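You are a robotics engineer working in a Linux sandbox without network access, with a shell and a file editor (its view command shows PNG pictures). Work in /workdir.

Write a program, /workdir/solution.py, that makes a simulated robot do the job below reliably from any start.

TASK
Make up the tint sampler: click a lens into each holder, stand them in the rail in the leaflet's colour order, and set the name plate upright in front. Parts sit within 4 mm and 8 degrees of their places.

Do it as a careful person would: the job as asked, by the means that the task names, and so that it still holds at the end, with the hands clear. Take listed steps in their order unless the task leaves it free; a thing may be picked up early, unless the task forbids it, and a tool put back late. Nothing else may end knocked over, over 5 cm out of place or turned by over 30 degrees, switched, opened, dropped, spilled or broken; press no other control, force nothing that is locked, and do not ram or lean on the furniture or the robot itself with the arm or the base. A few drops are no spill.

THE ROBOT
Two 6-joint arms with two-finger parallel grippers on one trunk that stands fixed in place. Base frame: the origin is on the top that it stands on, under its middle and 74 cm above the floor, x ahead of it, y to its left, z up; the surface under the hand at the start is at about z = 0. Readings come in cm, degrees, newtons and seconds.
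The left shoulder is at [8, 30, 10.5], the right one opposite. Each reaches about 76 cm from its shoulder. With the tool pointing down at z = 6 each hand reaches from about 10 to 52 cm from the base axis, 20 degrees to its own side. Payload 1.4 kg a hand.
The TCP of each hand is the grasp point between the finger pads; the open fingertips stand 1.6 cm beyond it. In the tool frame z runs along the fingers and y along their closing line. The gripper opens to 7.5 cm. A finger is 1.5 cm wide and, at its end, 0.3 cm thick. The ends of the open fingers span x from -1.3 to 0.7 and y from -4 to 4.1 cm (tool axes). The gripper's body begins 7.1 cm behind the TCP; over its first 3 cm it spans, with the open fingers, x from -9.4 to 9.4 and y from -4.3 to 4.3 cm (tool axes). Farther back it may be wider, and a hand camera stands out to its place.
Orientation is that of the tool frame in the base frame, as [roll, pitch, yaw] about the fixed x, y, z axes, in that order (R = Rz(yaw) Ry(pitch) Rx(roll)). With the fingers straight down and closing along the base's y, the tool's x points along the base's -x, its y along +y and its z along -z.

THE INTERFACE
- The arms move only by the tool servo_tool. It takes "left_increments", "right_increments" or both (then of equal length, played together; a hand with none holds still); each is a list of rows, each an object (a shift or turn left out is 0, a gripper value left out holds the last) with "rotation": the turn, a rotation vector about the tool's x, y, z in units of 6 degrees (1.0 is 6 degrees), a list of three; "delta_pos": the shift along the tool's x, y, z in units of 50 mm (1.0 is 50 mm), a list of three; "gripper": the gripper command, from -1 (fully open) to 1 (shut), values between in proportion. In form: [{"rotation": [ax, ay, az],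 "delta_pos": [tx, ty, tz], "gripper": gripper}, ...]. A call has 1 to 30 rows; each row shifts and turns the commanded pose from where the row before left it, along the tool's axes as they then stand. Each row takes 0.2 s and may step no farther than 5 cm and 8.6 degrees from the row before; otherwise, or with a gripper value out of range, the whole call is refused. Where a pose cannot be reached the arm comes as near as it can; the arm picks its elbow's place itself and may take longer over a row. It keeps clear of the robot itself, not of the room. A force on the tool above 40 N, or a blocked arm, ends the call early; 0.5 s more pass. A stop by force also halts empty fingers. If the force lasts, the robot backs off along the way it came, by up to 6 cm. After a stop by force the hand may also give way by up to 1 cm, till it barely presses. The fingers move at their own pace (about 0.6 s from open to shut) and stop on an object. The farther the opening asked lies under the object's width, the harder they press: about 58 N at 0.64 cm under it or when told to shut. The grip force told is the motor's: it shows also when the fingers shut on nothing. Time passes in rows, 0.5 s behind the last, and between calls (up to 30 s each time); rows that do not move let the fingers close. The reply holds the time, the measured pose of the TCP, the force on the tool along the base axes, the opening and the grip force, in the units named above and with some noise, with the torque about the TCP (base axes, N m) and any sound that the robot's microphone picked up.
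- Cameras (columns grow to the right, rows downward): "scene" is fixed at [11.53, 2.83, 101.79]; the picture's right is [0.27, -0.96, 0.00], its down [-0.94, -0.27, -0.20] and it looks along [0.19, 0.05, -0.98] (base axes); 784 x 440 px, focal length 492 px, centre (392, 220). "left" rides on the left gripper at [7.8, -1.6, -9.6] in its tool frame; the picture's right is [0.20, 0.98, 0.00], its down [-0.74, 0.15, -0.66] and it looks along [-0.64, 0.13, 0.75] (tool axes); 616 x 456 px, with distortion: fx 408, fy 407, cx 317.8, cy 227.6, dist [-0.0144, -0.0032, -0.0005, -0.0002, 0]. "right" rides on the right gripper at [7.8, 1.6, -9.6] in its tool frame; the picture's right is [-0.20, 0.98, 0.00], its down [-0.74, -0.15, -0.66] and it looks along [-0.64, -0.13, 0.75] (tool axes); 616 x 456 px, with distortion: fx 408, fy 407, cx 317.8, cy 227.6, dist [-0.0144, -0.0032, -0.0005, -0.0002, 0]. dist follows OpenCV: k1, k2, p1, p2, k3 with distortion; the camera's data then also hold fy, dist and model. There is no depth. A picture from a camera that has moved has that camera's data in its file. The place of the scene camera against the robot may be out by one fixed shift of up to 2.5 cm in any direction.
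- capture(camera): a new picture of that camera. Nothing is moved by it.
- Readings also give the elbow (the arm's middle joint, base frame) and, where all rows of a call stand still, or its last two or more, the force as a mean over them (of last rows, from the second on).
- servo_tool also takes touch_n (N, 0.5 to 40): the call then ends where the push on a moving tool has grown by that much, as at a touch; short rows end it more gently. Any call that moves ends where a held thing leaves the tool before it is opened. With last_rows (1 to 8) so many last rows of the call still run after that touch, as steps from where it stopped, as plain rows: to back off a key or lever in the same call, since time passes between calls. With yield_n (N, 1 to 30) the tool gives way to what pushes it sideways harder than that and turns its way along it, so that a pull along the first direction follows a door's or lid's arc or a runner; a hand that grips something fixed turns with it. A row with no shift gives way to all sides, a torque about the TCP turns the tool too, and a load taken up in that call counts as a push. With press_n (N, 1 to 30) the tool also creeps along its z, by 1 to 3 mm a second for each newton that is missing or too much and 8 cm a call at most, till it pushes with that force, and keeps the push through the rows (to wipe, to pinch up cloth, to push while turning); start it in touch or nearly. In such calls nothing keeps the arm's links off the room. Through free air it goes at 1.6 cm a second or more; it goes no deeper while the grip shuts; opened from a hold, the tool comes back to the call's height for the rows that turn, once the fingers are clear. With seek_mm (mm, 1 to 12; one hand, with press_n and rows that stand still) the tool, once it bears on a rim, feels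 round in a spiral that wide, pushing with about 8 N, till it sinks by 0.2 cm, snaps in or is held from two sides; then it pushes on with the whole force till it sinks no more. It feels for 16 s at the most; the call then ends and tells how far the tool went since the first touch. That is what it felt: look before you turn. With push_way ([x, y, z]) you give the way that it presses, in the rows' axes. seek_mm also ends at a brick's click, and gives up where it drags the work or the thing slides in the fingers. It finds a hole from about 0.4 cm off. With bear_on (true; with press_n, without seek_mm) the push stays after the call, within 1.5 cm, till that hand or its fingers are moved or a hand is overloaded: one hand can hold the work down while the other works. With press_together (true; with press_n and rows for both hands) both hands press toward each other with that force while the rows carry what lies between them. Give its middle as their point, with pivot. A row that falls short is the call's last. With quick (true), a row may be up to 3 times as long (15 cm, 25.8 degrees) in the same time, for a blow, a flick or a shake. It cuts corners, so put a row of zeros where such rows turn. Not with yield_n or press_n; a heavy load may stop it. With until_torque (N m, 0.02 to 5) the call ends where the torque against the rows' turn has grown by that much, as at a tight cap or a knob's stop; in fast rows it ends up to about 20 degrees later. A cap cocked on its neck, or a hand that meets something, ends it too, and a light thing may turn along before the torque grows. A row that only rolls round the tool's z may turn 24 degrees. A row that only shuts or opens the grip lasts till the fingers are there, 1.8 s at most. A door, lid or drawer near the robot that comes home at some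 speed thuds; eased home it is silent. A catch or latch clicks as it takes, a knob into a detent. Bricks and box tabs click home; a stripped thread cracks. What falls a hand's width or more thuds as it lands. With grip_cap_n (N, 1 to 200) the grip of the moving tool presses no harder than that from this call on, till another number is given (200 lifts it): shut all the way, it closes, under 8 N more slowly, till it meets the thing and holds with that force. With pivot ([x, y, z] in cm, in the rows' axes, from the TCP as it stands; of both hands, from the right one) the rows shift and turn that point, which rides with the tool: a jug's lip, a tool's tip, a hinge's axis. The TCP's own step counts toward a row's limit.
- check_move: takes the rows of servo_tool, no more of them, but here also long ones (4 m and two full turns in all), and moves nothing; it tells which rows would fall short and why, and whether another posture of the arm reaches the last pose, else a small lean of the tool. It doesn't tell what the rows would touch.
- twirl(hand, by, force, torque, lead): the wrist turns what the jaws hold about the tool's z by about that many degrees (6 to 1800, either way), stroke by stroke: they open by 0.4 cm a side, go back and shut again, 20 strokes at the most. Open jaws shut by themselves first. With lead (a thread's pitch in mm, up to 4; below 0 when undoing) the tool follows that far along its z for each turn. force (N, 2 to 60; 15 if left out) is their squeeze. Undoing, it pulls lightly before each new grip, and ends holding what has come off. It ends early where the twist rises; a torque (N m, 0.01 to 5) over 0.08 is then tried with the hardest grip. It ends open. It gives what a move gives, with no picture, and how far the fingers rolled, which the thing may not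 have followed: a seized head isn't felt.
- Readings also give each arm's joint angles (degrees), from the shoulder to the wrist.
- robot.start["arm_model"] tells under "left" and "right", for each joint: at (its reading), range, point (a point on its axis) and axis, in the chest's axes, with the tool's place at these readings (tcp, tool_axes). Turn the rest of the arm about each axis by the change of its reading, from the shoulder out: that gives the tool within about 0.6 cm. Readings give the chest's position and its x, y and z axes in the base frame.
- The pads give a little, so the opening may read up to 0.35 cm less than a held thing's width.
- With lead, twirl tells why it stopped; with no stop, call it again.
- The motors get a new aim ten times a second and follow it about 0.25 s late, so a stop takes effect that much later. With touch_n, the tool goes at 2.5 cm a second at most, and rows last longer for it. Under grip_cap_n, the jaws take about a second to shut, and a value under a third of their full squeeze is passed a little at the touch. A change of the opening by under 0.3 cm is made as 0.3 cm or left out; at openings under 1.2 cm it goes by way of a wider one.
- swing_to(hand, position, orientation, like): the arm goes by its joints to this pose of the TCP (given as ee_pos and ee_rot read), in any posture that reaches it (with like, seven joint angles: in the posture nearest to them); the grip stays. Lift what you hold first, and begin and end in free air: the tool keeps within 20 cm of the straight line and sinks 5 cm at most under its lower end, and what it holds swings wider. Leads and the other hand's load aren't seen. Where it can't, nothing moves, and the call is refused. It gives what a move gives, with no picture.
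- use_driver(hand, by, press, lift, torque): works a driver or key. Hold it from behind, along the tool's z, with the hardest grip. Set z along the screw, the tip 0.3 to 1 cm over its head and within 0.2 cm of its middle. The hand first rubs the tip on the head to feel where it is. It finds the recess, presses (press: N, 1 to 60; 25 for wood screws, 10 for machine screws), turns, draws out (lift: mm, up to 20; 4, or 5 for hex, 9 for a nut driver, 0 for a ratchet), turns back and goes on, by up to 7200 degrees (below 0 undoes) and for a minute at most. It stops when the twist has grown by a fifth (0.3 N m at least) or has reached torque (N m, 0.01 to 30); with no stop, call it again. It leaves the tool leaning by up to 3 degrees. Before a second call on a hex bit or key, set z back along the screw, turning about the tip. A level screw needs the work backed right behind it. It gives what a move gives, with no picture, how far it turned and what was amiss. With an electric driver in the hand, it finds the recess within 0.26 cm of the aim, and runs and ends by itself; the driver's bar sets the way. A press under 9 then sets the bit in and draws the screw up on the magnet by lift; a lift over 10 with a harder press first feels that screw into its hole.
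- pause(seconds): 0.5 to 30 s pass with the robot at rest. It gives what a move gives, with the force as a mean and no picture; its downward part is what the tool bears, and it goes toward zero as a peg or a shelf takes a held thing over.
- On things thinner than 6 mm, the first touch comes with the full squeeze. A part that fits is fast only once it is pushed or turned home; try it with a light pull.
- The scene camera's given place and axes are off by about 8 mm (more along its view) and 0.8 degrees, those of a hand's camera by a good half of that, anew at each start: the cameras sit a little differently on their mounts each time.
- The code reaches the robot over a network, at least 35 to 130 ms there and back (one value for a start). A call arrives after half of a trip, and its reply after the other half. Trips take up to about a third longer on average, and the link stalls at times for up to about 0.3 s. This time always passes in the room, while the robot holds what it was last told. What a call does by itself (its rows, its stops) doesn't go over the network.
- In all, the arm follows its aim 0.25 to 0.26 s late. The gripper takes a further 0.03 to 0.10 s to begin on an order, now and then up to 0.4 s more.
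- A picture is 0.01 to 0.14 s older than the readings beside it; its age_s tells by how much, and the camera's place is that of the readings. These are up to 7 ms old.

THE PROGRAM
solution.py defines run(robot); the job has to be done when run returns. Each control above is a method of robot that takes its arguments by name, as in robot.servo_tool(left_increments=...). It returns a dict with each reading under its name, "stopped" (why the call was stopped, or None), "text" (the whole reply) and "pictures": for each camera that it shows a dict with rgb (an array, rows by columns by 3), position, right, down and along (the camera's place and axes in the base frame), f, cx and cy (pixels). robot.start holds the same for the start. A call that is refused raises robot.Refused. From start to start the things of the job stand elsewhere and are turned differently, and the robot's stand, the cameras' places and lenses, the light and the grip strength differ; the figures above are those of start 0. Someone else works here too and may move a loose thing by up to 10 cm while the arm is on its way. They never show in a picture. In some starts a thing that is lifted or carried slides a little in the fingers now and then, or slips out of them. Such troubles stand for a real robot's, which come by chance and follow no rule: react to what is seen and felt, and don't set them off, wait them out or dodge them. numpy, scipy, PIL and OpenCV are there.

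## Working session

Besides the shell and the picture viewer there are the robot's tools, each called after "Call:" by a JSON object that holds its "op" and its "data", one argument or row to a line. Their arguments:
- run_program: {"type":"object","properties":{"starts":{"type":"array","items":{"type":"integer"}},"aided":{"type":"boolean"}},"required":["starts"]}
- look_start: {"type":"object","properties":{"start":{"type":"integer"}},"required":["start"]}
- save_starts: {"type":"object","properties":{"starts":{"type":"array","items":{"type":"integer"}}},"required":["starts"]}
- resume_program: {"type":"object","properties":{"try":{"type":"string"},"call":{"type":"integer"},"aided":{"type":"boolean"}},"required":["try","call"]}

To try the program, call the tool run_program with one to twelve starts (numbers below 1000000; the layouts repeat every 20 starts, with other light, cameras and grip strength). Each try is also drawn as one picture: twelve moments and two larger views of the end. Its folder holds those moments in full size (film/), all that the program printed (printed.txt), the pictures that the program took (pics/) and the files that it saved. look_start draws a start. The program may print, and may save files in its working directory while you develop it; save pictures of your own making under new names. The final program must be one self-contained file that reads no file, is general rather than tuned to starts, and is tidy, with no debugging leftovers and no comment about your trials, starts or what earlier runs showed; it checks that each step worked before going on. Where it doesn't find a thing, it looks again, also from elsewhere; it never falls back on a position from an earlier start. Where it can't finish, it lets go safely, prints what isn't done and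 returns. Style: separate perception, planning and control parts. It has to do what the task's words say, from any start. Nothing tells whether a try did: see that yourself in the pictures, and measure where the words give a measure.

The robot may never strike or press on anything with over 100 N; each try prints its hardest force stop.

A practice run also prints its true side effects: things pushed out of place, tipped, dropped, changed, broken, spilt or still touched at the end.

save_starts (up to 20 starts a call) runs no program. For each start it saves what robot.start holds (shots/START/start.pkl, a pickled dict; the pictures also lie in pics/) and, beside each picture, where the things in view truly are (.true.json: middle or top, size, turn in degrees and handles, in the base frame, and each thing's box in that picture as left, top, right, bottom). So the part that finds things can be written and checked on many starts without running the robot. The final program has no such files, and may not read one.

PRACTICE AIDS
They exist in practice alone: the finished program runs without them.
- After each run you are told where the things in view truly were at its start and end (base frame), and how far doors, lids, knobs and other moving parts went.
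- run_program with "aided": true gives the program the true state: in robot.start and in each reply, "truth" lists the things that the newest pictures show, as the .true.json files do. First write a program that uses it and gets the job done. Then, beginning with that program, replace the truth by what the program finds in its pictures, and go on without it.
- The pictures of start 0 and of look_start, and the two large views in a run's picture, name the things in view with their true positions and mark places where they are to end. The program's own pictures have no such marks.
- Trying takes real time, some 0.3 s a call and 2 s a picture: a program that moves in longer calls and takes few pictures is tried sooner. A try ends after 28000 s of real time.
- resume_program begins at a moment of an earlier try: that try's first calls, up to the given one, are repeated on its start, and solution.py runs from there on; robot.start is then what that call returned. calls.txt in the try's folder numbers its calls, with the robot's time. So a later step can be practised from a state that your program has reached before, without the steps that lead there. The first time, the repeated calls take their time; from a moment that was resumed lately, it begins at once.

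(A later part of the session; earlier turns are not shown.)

Call:
{"op": "run_program", "data": {
  "starts": [100,103,106,107,108,109,110,112,114,117,118,119]
}}

```text
start 100: the program ran to its end; ended at 118 s after 65 calls; force stops 0; side effects: none; picture: runs/014_start100/film.png
truly, at the start (base frame, cm): black lens holder middle [28.7, 32.1, 1.3], turned -87.0 degrees; black lens holder middle [28.7, 24.0, 1.3], turned -94.0 degrees; black lens holder middle [28.7, 15.3, 1.3], turned -88.0 degrees; black lens holder middle [28.7, 7.0, 1.3], turned -90.0 degrees; black lens holder middle [28.7, -1.3, 1.3], turned -93.0 degrees; black lens holder middle [28.7, -18.1, 1.3], turned -92.0 degrees; cream name plate middle [28.5, -27.5, 2.6], turned 0.0 degrees; yellow lens middle [46.0, 41.5, 2.3], turned -90.0 degrees; orange lens middle [46.0, -20.0, 2.3], turned -90.0 degrees; pink lens middle [38.5, 34.0, 2.3], turned -90.0 degrees; purple lens middle [38.5, -27.5, 2.3], turned -90.0 degrees; blue lens middle [46.0, 34.0, 2.3], turned -90.0 degrees; green lens middle [38.5, -20.0, 2.3], turned -90.0 degrees; grey lens middle [38.5, 41.5, 2.3], turned -90.0 degrees; oak sample stand middle [43.5, 7.0, 3.5], turned -90.0 degrees; lens sample board middle [36.0, 7.0, 1.1], turned -90.0 degrees
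truly, at the end (base frame, cm): black lens holder middle [28.7, 32.1, 1.3], turned -87.0 degrees; black lens holder middle [28.7, 24.0, 1.3], turned -94.0 degrees; black lens holder middle [28.7, 15.3, 1.3], turned -88.0 degrees; black lens holder middle [28.7, 7.0, 1.3], turned -90.0 degrees; black lens holder middle [28.7, -1.3, 1.3], turned -93.0 degrees; black lens holder middle [28.7, -10.0, 1.3], turned -86.0 degrees; black lens holder middle [28.7, -18.1, 1.3], turned -92.0 degrees; cream name plate middle [28.5, -27.5, 2.6], turned 0.0 degrees; orange lens middle [46.0, -20.0, 2.3], turned -90.0 degrees; purple lens middle [38.5, -27.5, 2.3], turned -90.0 degrees; blue lens middle [46.0, 34.0, 2.3], turned -90.0 degrees; green lens middle [38.5, -20.0, 2.3], turned -90.0 degrees; grey lens middle [38.5, 41.5, 2.3], turned -90.0 degrees; lens sample board middle [36.0, 7.0, 1.1], turned -90.0 degrees; oak sample stand middle [43.5, 7.0, 3.5], turned -90.0 degrees; tint sampler leaflet middle [63.6, 13.8, 13.3], turned -95.0 degrees

start 103: the program ran to its end; ended at 106 s after 64 calls; force stops 0; side effects: none; picture: runs/014_start103/film.png
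truly, at the start (base frame, cm): black lens holder middle [23.7, 27.1, 1.3], turned -87.0 degrees; black lens holder middle [23.7, 19.0, 1.3], turned -94.0 degrees; black lens holder middle [23.7, 10.3, 1.3], turned -88.0 degrees; black lens holder middle [23.7, 2.0, 1.3], turned -90.0 degrees; black lens holder middle [23.7, -6.3, 1.3], turned -93.0 degrees; black lens holder middle [23.7, -15.0, 1.3], turned -86.0 degrees; cream name plate middle [23.5, -32.5, 2.6], turned 0.0 degrees; yellow lens middle [41.0, 36.5, 2.3], turned -90.0 degrees; orange lens middle [41.0, -25.0, 2.3], turned -90.0 degrees; pink lens middle [33.5, 29.0, 2.3], turned -90.0 degrees; purple lens middle [33.5, -32.5, 2.3], turned -90.0 degrees; blue lens middle [41.0, 29.0, 2.3], turned -90.0 degrees; green lens middle [33.5, -25.0, 2.3], turned -90.0 degrees; grey lens middle [33.5, 36.5, 2.3], turned -90.0 degrees; tint sampler leaflet middle [58.6, 11.5, 13.3], turned -93.0 degrees; oak sample stand middle [38.5, 2.0, 3.5], turned -90.0 degrees
truly, at the end (base frame, cm): black lens holder middle [23.7, 27.1, 1.3], turned -87.0 degrees; black lens holder middle [23.7, 19.0, 1.3], turned -94.0 degrees; black lens holder middle [23.7, 10.3, 1.3], turned -88.0 degrees; black lens holder middle [23.7, 2.0, 1.3], turned -90.0 degrees; black lens holder middle [23.7, -6.3, 1.3], turned -93.0 degrees; black lens holder middle [23.7, -15.0, 1.3], turned -86.0 degrees; cream name plate middle [23.5, -32.5, 2.6], turned 0.0 degrees; yellow lens middle [41.0, 36.5, 2.3], turned -90.0 degrees; orange lens middle [41.0, -25.0, 2.3], turned -90.0 degrees; pink lens middle [33.5, 29.0, 2.3], turned -90.0 degrees; purple lens middle [33.5, -32.5, 2.3], turned -90.0 degrees; blue lens middle [41.0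, 29.0, 2.3], turned -90.0 degrees; green lens middle [33.5, -25.0, 2.3], turned -90.0 degrees; grey lens middle [33.5, 36.5, 2.3], turned -90.0 degrees; lens sample board middle [31.0, 2.0, 1.1], turned -90.0 degrees; oak sample stand middle [38.5, 2.0, 3.5], turned -90.0 degrees

start 106: the program ran to its end; ended at 110 s after 64 calls; force stops 0; side effects: none; picture: runs/014_start106/film.png
truly, at the start (base frame, cm): black lens holder middle [23.7, 27.1, 1.3], turned -87.0 degrees; black lens holder middle [23.7, 19.0, 1.3], turned -94.0 degrees; black lens holder middle [23.7, 10.3, 1.3], turned -88.0 degrees; black lens holder middle [23.7, 2.0, 1.3], turned -90.0 degrees; black lens holder middle [23.7, -15.0, 1.3], turned -86.0 degrees; black lens holder middle [25.2, -24.7, 1.3], turned -117.0 degrees; cream name plate middle [23.5, -32.5, 2.6], turned 0.0 degrees; yellow lens middle [41.0, 36.5, 2.3], turned -90.0 degrees; orange lens middle [41.0, -25.0, 2.3], turned -90.0 degrees; pink lens middle [33.5, 29.0, 2.3], turned -90.0 degrees; purple lens middle [33.5, -32.5, 2.3], turned -90.0 degrees; blue lens middle [41.0, 29.0, 2.3], turned -90.0 degrees; green lens middle [33.5, -25.0, 2.3], turned -90.0 degrees; grey lens middle [33.5, 36.5, 2.3], turned -90.0 degrees; oak sample stand middle [38.5, 2.0, 3.5], turned -90.0 degrees; tint sampler leaflet middle [58.0, 6.5, 13.3], turned -90.0 degrees
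truly, at the end (base frame, cm): black lens holder middle [23.7, 27.1, 1.3], turned -87.0 degrees; black lens holder middle [23.7, 19.0, 1.3], turned -94.0 degrees; black lens holder middle [23.7, 10.3, 1.3], turned -88.0 degrees; black lens holder middle [23.7, 2.0, 1.3], turned -90.0 degrees; black lens holder middle [23.7, -15.0, 1.3], turned -86.0 degrees; black lens holder middle [25.2, -24.7, 1.3], turned -117.0 degrees; cream name plate middle [23.5, -32.5, 2.6], turned 0.0 degrees; orange lens middle [41.0, -25.0, 2.3], turned -90.0 degrees; purple lens middle [33.5, -32.5, 2.3], turned -90.0 degrees; green lens middle [33.5, -25.0, 2.3], turned -90.0 degrees; grey lens middle [33.5, 36.5, 2.3], turned -90.0 degrees; brown divider middle [31.5, -36.7, -18.7], turned 0.0 degrees; brown divider middle [31.5, -40.2, -18.7], turned 0.0 degrees; lens sample board middle [31.0, 2.0, 1.1], turned -90.0 degrees; oak sample stand middle [38.5, 2.0, 3.5], turned -90.0 degrees; tint sampler leaflet middle [58.0, 6.5, 13.3], turned -90.0 degrees

start 107: the program ran to its end; ended at 109 s after 64 calls; force stops 0; side effects: none; picture: runs/014_start107/film.png
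truly, at the start (base frame, cm): black lens holder middle [23.7, 32.1, 1.3], turned -87.0 degrees; black lens holder middle [23.7, 24.0, 1.3], turned -94.0 degrees; black lens holder middle [23.7, 15.3, 1.3], turned -88.0 degrees; black lens holder middle [23.7, 7.0, 1.3], turned -90.0 degrees; black lens holder middle [23.7, -1.3, 1.3], turned -93.0 degrees; black lens holder middle [23.7, -10.0, 1.3], turned -86.0 degrees; cream name plate middle [23.5, -27.5, 2.6], turned 0.0 degrees; yellow lens middle [41.0, 41.5, 2.3], turned -90.0 degrees; orange lens middle [41.0, -20.0, 2.3], turned -90.0 degrees; pink lens middle [33.5, 34.0, 2.3], turned -90.0 degrees; purple lens middle [33.5, -27.5, 2.3], turned -90.0 degrees; blue lens middle [41.0, 34.0, 2.3], turned -90.0 degrees; grey lens middle [33.5, 41.5, 2.3], turned -90.0 degrees; oak sample stand middle [38.5, 7.0, 3.5], turned -90.0 degrees; tint sampler leaflet middle [58.6, 10.5, 13.3], turned -91.0 degrees; lens sample board middle [31.0, 7.0, 1.1], turned -90.0 degrees
truly, at the end (base frame, cm): black lens holder middle [23.7, 32.1, 1.3], turned -87.0 degrees; black lens holder middle [23.7, 24.0, 1.3], turned -94.0 degrees; black lens holder middle [23.7, 15.3, 1.3], turned -88.0 degrees; black lens holder middle [23.7, 7.0, 1.3], turned -90.0 degrees; black lens holder middle [23.7, -1.3, 1.3], turned -93.0 degrees; black lens holder middle [23.7, -10.0, 1.3], turned -86.0 degrees; cream name plate middle [23.5, -27.5, 2.6], turned 0.0 degrees; orange lens middle [41.0, -20.0, 2.3], turned -90.0 degrees; purple lens middle [33.5, -27.5, 2.3], turned -90.0 degrees; blue lens middle [41.0, 34.0, 2.3], turned -90.0 degrees; green lens middle [33.5, -20.0, 2.3], turned -90.0 degrees; grey lens middle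 [33.5, 41.5, 2.3], turned -90.0 degrees; lens sample board middle [31.0, 7.0, 1.1], turned -90.0 degrees; oak sample stand middle [38.5, 7.0, 3.5], turned -90.0 degrees; tint sampler leaflet middle [58.6, 10.5, 13.3], turned -91.0 degrees; folded yellow t-shirt middle [28.6, -78.9, 5.2], turned -90.0 degrees

start 108: the program ran to its end; ended at 110 s after 64 calls; force stops 0; side effects: none; picture: runs/014_start108/film.png
truly, at the start (base frame, cm): black lens holder middle [28.7, 27.1, 1.3], turned -87.0 degrees; black lens holder middle [28.7, 19.0, 1.3], turned -94.0 degrees; black lens holder middle [28.7, 10.3, 1.3], turned -88.0 degrees; black lens holder middle [28.7, -6.3, 1.3], turned -93.0 degrees; black lens holder middle [30.4, -13.9, 1.3], turned 94.0 degrees; black lens holder middle [28.7, -23.1, 1.3], turned -92.0 degrees; cream name plate middle [28.5, -32.5, 2.6], turned 0.0 degrees; yellow lens middle [46.0, 36.5, 2.3], turned -90.0 degrees; orange lens middle [46.0, -25.0, 2.3], turned -90.0 degrees; pink lens middle [38.5, 29.0, 2.3], turned -90.0 degrees; purple lens middle [38.5, -32.5, 2.3], turned -90.0 degrees; blue lens middle [46.0, 29.0, 2.3], turned -90.0 degrees; green lens middle [38.5, -25.0, 2.3], turned -90.0 degrees; grey lens middle [38.5, 36.5, 2.3], turned -90.0 degrees; oak sample stand middle [43.5, 2.0, 3.5], turned -90.0 degrees; lens sample board middle [36.0, 2.0, 1.1], turned -90.0 degrees
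truly, at the end (base frame, cm): black lens holder middle [28.7, 27.1, 1.3], turned -87.0 degrees; black lens holder middle [28.7, 19.0, 1.3], turned -94.0 degrees; black lens holder middle [28.7, 10.3, 1.3], turned -88.0 degrees; black lens holder middle [28.7, -6.3, 1.3], turned -93.0 degrees; black lens holder middle [30.4, -13.9, 1.3], turned 94.0 degrees; black lens holder middle [28.7, -23.1, 1.3], turned -92.0 degrees; cream name plate middle [28.5, -32.5, 2.6], turned 0.0 degrees; orange lens middle [46.0, -25.0, 2.3], turned -90.0 degrees; purple lens middle [38.5, -32.5, 2.3], turned -90.0 degrees; green lens middle [38.5, -25.0, 2.3], turned -90.0 degrees; grey lens middle [38.5, 36.5, 2.3], turned -90.0 degrees; brown divider middle [36.5, -36.7, -18.7], turned 0.0 degrees; brown divider middle [36.5, -40.2, -18.7], turned 0.0 degrees; lens sample board middle [36.0, 2.0, 1.1], turned -90.0 degrees; oak sample stand middle [43.5, 2.0, 3.5], turned -90.0 degrees

start 109: the program ran to its end; ended at 118 s after 67 calls; force stops 0; side effects: none; picture: runs/014_start109/film.png
truly, at the start (base frame, cm): black lens holder middle [23.7, 12.1, 1.3], turned -87.0 degrees; black lens holder middle [23.7, 4.0, 1.3], turned -94.0 degrees; black lens holder middle [23.7, -13.0, 1.3], turned -90.0 degrees; black lens holder middle [23.8, -20.4, 1.3], turned 82.0 degrees; black lens holder middle [23.7, -30.0, 1.3], turned -86.0 degrees; black lens holder middle [23.7, -38.1, 1.3], turned -92.0 degrees; cream name plate middle [23.5, -47.5, 2.6], turned 0.0 degrees; yellow lens middle [41.0, 21.5, 2.3], turned -90.0 degrees; orange lens middle [41.0, -40.0, 2.3], turned -90.0 degrees; purple lens middle [33.5, -47.5, 2.3], turned -90.0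 degrees; blue lens middle [41.0, 14.0, 2.3], turned -90.0 degrees; green lens middle [33.5, -40.0, 2.3], turned -90.0 degrees; grey lens middle [33.5, 21.5, 2.3], turned -90.0 degrees; oak sample stand middle [38.5, -13.0, 3.5], turned -90.0 degrees; lens sample board middle [31.0, -13.0, 1.1], turned -90.0 degrees; tint sampler leaflet middle [60.6, -16.9, 13.3], turned -93.0 degrees
truly, at the end (base frame, cm): black lens holder middle [23.7, 12.1, 1.3], turned -87.0 degrees; black lens holder middle [23.7, 4.0, 1.3], turned -94.0 degrees; black lens holder middle [23.7, -4.7, 1.3], turned -88.0 degrees; black lens holder middle [23.7, -13.0, 1.3], turned -90.0 degrees; black lens holder middle [23.8, -20.4, 1.3], turned 82.0 degrees; black lens holder middle [23.7, -30.0, 1.3], turned -86.0 degrees; black lens holder middle [23.7, -38.1, 1.3], turned -92.0 degrees; cream name plate middle [23.5, -47.5, 2.6], turned 0.0 degrees; orange lens middle [41.0, -40.0, 2.3], turned -90.0 degrees; purple lens middle [33.5, -47.5, 2.3], turned -90.0 degrees; green lens middle [33.5, -40.0, 2.3], turned -90.0 degrees; grey lens middle [33.5, 21.5, 2.3], turned -90.0 degrees; lens sample board middle [31.0, -13.0, 1.1], turned -90.0 degrees; oak sample stand middle [38.5, -13.0, 3.5], turned -90.0 degrees; tint sampler leaflet middle [60.6, -16.9, 13.3], turned -93.0 degrees

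start 110: the program ran to its end; ended at 116 s after 64 calls; force stops 0; side effects: none; picture: runs/014_start110/film.png
truly, at the start (base frame, cm): black lens holder middle [28.7, 24.0, 1.3], turned 75.0 degrees; black lens holder middle [28.7, 14.0, 1.3], turned -94.0 degrees; black lens holder middle [28.7, 5.3, 1.3], turned -88.0 degrees; black lens holder middle [28.7, -3.0, 1.3], turned -90.0 degrees; black lens holder middle [28.7, -11.3, 1.3], turned -93.0 degrees; black lens holder middle [28.7, -20.0, 1.3], turned -86.0 degrees; black lens holder middle [28.7, -28.1, 1.3], turned -92.0 degrees; cream name plate middle [28.5, -37.5, 2.6], turned 0.0 degrees; yellow lens middle [46.0, 31.5, 2.3], turned -90.0 degrees; orange lens middle [46.0, -30.0, 2.3], turned -90.0 degrees; pink lens middle [38.5, 24.0, 2.3], turned -90.0 degrees; purple lens middle [38.5, -37.5, 2.3], turned -90.0 degrees; blue lens middle [46.0, 24.0, 2.3], turned -90.0 degrees; green lens middle [38.5, -30.0, 2.3], turned -90.0 degrees; grey lens middle [38.5, 31.5, 2.3], turned -90.0 degrees; oak sample stand middle [43.5, -3.0, 3.5], turned -90.0 degrees
truly, at the end (base frame, cm): black lens holder middle [28.7, 24.0, 1.3], turned 75.0 degrees; black lens holder middle [28.7, 14.0, 1.3], turned -94.0 degrees; black lens holder middle [28.7, 5.3, 1.3], turned -88.0 degrees; black lens holder middle [28.7, -3.0, 1.3], turned -90.0 degrees; black lens holder middle [28.7, -11.3, 1.3], turned -93.0 degrees; black lens holder middle [28.7, -20.0, 1.3], turned -86.0 degrees; black lens holder middle [28.7, -28.1, 1.3], turned -92.0 degrees; cream name plate middle [28.5, -37.5, 2.6], turned 0.0 degrees; orange lens middle [46.0, -30.0, 2.3], turned -90.0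 degrees; purple lens middle [38.5, -37.5, 2.3], turned -90.0 degrees; green lens middle [38.5, -30.0, 2.3], turned -90.0 degrees; grey lens middle [38.5, 31.5, 2.3], turned -90.0 degrees; lens sample board middle [36.0, -3.0, 1.1], turned -90.0 degrees; oak sample stand middle [43.5, -3.0, 3.5], turned -90.0 degrees

start 112: the program ran to its end; ended at 123 s after 67 calls; force stops 0; side effects: none; picture: runs/014_start112/film.png
truly, at the start (base frame, cm): black lens holder middle [27.5, 18.2, 1.3], turned 117.0 degrees; black lens holder middle [28.7, 9.0, 1.3], turned -94.0 degrees; black lens holder middle [28.7, -8.0, 1.3], turned -90.0 degrees; black lens holder middle [28.7, -16.3, 1.3], turned -93.0 degrees; black lens holder middle [28.7, -25.0, 1.3], turned -86.0 degrees; black lens holder middle [28.7, -33.1, 1.3], turned -92.0 degrees; cream name plate middle [28.5, -42.5, 2.6], turned 0.0 degrees; yellow lens middle [46.0, 26.5, 2.3], turned -90.0 degrees; orange lens middle [46.0, -35.0, 2.3], turned -90.0 degrees; pink lens middle [38.5, 19.0, 2.3], turned -90.0 degrees; purple lens middle [38.5, -42.5, 2.3], turned -90.0 degrees; blue lens middle [46.0, 19.0, 2.3], turned -90.0 degrees; green lens middle [38.5, -35.0, 2.3], turned -90.0 degrees; grey lens middle [38.5, 26.5, 2.3], turned -90.0 degrees; oak sample stand middle [43.5, -8.0, 3.5], turned -90.0 degrees; lens sample board middle [36.0, -8.0, 1.1], turned -90.0 degrees
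truly, at the end (base frame, cm): black lens holder middle [27.5, 18.2, 1.3], turned 117.0 degrees; black lens holder middle [28.7, 9.0, 1.3], turned -94.0 degrees; black lens holder middle [28.7, 0.3, 1.3], turned -88.0 degrees; black lens holder middle [28.7, -8.0, 1.3], turned -90.0 degrees; black lens holder middle [28.7, -16.3, 1.3], turned -93.0 degrees; black lens holder middle [28.7, -25.0, 1.3], turned -86.0 degrees; black lens holder middle [28.7, -33.1, 1.3], turned -92.0 degrees; cream name plate middle [28.5, -42.5, 2.6], turned 0.0 degrees; orange lens middle [46.0, -35.0, 2.3], turned -90.0 degrees; purple lens middle [38.5, -42.5, 2.3], turned -90.0 degrees; blue lens middle [46.0, 19.0, 2.3], turned -90.0 degrees; green lens middle [38.5, -35.0, 2.3], turned -90.0 degrees; lens sample board middle [36.0, -8.0, 1.1], turned -90.0 degrees; oak sample stand middle [43.5, -8.0, 3.5], turned -90.0 degrees; tint sampler leaflet middle [66.2, -14.4, 13.3], turned -90.0 degrees

start 114: the program ran to its end; ended at 110 s after 64 calls; force stops 0; side effects: none; picture: runs/014_start114/film.png
truly, at the start (base frame, cm): black lens holder middle [28.7, 9.0, 1.3], turned -94.0 degrees; black lens holder middle [28.7, 0.3, 1.3], turned -88.0 degrees; black lens holder middle [28.7, -8.0, 1.3], turned -90.0 degrees; black lens holder middle [28.7, -16.3, 1.3], turned -93.0 degrees; black lens holder middle [28.7, -25.0, 1.3], turned -86.0 degrees; black lens holder middle [28.7, -33.1, 1.3], turned -92.0 degrees; cream name plate middle [28.5, -42.5, 2.6], turned 0.0 degrees; yellow lens middle [46.0, 26.5, 2.3], turned -90.0 degrees; orange lens middle [46.0, -35.0, 2.3], turned -90.0 degrees; pink lens middle [38.5, 19.0, 2.3],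 turned -90.0 degrees; purple lens middle [38.5, -42.5, 2.3], turned -90.0 degrees; blue lens middle [46.0, 19.0, 2.3], turned -90.0 degrees; green lens middle [38.5, -35.0, 2.3], turned -90.0 degrees; grey lens middle [38.5, 26.5, 2.3], turned -90.0 degrees; oak sample stand middle [43.5, -8.0, 3.5], turned -90.0 degrees; lens sample board middle [36.0, -8.0, 1.1], turned -90.0 degrees
truly, at the end (base frame, cm): black lens holder middle [28.7, 17.1, 1.3], turned -87.0 degrees; black lens holder middle [28.7, 9.0, 1.3], turned -94.0 degrees; black lens holder middle [28.7, 0.3, 1.3], turned -88.0 degrees; black lens holder middle [28.7, -8.0, 1.3], turned -90.0 degrees; black lens holder middle [28.7, -16.3, 1.3], turned -93.0 degrees; black lens holder middle [28.7, -25.0, 1.3], turned -86.0 degrees; black lens holder middle [28.7, -33.1, 1.3], turned -92.0 degrees; cream name plate middle [28.5, -42.5, 2.6], turned 0.0 degrees; yellow lens middle [46.0, 26.5, 2.3], turned -90.0 degrees; orange lens middle [46.0, -35.0, 2.3], turned -90.0 degrees; pink lens middle [38.5, 19.0, 2.3], turned -90.0 degrees; purple lens middle [38.5, -42.5, 2.3], turned -90.0 degrees; blue lens middle [46.0, 19.0, 2.3], turned -90.0 degrees; green lens middle [38.5, -35.0, 2.3], turned -90.0 degrees; grey lens middle [38.5, 26.5, 2.3], turned -90.0 degrees; lens sample board middle [36.0, -8.0, 1.1], turned -90.0 degrees

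start 117: the program ran to its end; ended at 111 s after 64 calls; force stops 0; side effects: none; picture: runs/014_start117/film.png
truly, at the start (base frame, cm): black lens holder middle [30.7, 28.3, 1.3], turned 122.0 degrees; black lens holder middle [28.7, 19.0, 1.3], turned -94.0 degrees; black lens holder middle [28.7, 10.3, 1.3], turned -88.0 degrees; black lens holder middle [28.7, -6.3, 1.3], turned -93.0 degrees; black lens holder middle [28.7, -15.0, 1.3], turned -86.0 degrees; black lens holder middle [28.7, -23.1, 1.3], turned -92.0 degrees; cream name plate middle [28.5, -32.5, 2.6], turned 0.0 degrees; yellow lens middle [46.0, 36.5, 2.3], turned -90.0 degrees; orange lens middle [46.0, -25.0, 2.3], turned -90.0 degrees; pink lens middle [38.5, 29.0, 2.3], turned -90.0 degrees; purple lens middle [38.5, -32.5, 2.3], turned -90.0 degrees; blue lens middle [46.0, 29.0, 2.3], turned -90.0 degrees; green lens middle [38.5, -25.0, 2.3], turned -90.0 degrees; grey lens middle [38.5, 36.5, 2.3], turned -90.0 degrees; oak sample stand middle [43.5, 2.0, 3.5], turned -90.0 degrees; lens sample board middle [36.0, 2.0, 1.1], turned -90.0 degrees
truly, at the end (base frame, cm): black lens holder middle [30.7, 28.3, 1.3], turned 122.0 degrees; black lens holder middle [28.7, 19.0, 1.3], turned -94.0 degrees; black lens holder middle [28.7, 2.0, 1.3], turned -90.0 degrees; black lens holder middle [28.7, -6.3, 1.3], turned -93.0 degrees; black lens holder middle [28.7, -15.0, 1.3], turned -86.0 degrees; black lens holder middle [28.7, -23.1, 1.3], turned -92.0 degrees; cream name plate middle [28.5, -32.5, 2.6], turned 0.0 degrees; orange lens middle [46.0, -25.0, 2.3], turned -90.0 degrees; purple lens middle [38.5, -32.5, 2.3], turned -90.0 degrees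; green lens middle [38.5, -25.0, 2.3], turned -90.0 degrees; lens sample board middle [36.0, 2.0, 1.1], turned -90.0 degrees; oak sample stand middle [43.5, 2.0, 3.5], turned -90.0 degrees

start 118: the program ran to its end; ended at 114 s after 65 calls; force stops 0; side effects: none; picture: runs/014_start118/film.png
truly, at the start (base frame, cm): black lens holder middle [23.7, 17.1, 1.3], turned -87.0 degrees; black lens holder middle [23.7, 9.0, 1.3], turned -94.0 degrees; black lens holder middle [23.7, 0.3, 1.3], turned -88.0 degrees; black lens holder middle [23.7, -8.0, 1.3], turned -90.0 degrees; black lens holder middle [23.7, -16.3, 1.3], turned -93.0 degrees; black lens holder middle [23.7, -25.0, 1.3], turned -86.0 degrees; black lens holder middle [23.7, -33.1, 1.3], turned -92.0 degrees; cream name plate middle [23.5, -42.5, 2.6], turned 0.0 degrees; yellow lens middle [41.0, 26.5, 2.3], turned -90.0 degrees; orange lens middle [41.0, -35.0, 2.3], turned -90.0 degrees; pink lens middle [33.5, 19.0, 2.3], turned -90.0 degrees; purple lens middle [33.5, -42.5, 2.3], turned -90.0 degrees; blue lens middle [41.0, 19.0, 2.3], turned -90.0 degrees; green lens middle [33.5, -35.0, 2.3], turned -90.0 degrees; grey lens middle [33.5, 26.5, 2.3], turned -90.0 degrees; oak sample stand middle [38.5, -8.0, 3.5], turned -90.0 degrees
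truly, at the end (base frame, cm): black lens holder middle [23.7, 17.1, 1.3], turned -87.0 degrees; black lens holder middle [23.7, 9.0, 1.3], turned -94.0 degrees; black lens holder middle [23.7, 0.3, 1.3], turned -88.0 degrees; black lens holder middle [23.7, -8.0, 1.3], turned -90.0 degrees; black lens holder middle [23.7, -16.3, 1.3], turned -93.0 degrees; black lens holder middle [23.7, -25.0, 1.3], turned -86.0 degrees; black lens holder middle [23.7, -33.1, 1.3], turned -92.0 degrees; cream name plate middle [23.5, -42.5, 2.6], turned 0.0 degrees; yellow lens middle [41.0, 26.5, 2.3], turned -90.0 degrees; orange lens middle [41.0, -35.0, 2.3], turned -90.0 degrees; pink lens middle [33.5, 19.0, 2.3], turned -90.0 degrees; purple lens middle [33.5, -42.5, 2.3], turned -90.0 degrees; blue lens middle [41.0, 19.0, 2.3], turned -90.0 degrees; green lens middle [33.5, -35.0, 2.3], turned -90.0 degrees; grey lens middle [33.5, 26.5, 2.3], turned -90.0 degrees; lens sample board middle [31.0, -8.0, 1.1], turned -90.0 degrees

start 119: the program ran to its end; ended at 111 s after 64 calls; force stops 0; side effects: none; picture: runs/014_start119/film.png
truly, at the start (base frame, cm): black lens holder middle [23.7, 14.0, 1.3], turned -94.0 degrees; black lens holder middle [23.7, 5.3, 1.3], turned -88.0 degrees; black lens holder middle [23.7, -3.0, 1.3], turned -90.0 degrees; black lens holder middle [23.7, -11.3, 1.3], turned -93.0 degrees; black lens holder middle [23.7, -20.0, 1.3], turned -86.0 degrees; black lens holder middle [23.7, -28.1, 1.3], turned -92.0 degrees; cream name plate middle [23.5, -37.5, 2.6], turned 0.0 degrees; yellow lens middle [41.0, 31.5, 2.3], turned -90.0 degrees; orange lens middle [41.0, -30.0, 2.3], turned -90.0 degrees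; pink lens middle [33.5, 24.0, 2.3], turned -90.0 degrees; purple lens middle [33.5, -37.5, 2.3], turned -90.0 degrees; blue lens middle [41.0, 24.0, 2.3], turned -90.0 degrees; green lens middle [33.5, -30.0, 2.3], turned -90.0 degrees; grey lens middle [33.5, 31.5, 2.3], turned -90.0 degrees; tint sampler leaflet middle [58.4, -9.4, 13.3], turned -92.0 degrees; oak sample stand middle [38.5, -3.0, 3.5], turned -90.0 degrees
truly, at the end (base frame, cm): black lens holder middle [23.7, 22.1, 1.3], turned -87.0 degrees; black lens holder middle [23.7, 14.0, 1.3], turned -94.0 degrees; black lens holder middle [23.7, 5.3, 1.3], turned -88.0 degrees; black lens holder middle [23.7, -3.0, 1.3], turned -90.0 degrees; black lens holder middle [23.7, -11.3, 1.3], turned -93.0 degrees; black lens holder middle [23.7, -20.0, 1.3], turned -86.0 degrees; black lens holder middle [23.7, -28.1, 1.3], turned -92.0 degrees; cream name plate middle [23.5, -37.5, 2.6], turned 0.0 degrees; orange lens middle [41.0, -30.0, 2.3], turned -90.0 degrees; pink lens middle [33.5, 24.0, 2.3], turned -90.0 degrees; purple lens middle [33.5, -37.5, 2.3], turned -90.0 degrees; blue lens middle [41.0, 24.0, 2.3], turned -90.0 degrees; green lens middle [33.5, -30.0, 2.3], turned -90.0 degrees; grey lens middle [33.5, 31.5, 2.3], turned -90.0 degrees; lens sample board middle [31.0, -3.0, 1.1], turned -90.0 degrees; oak sample stand middle [38.5, -3.0, 3.5], turned -90.0 degrees
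```

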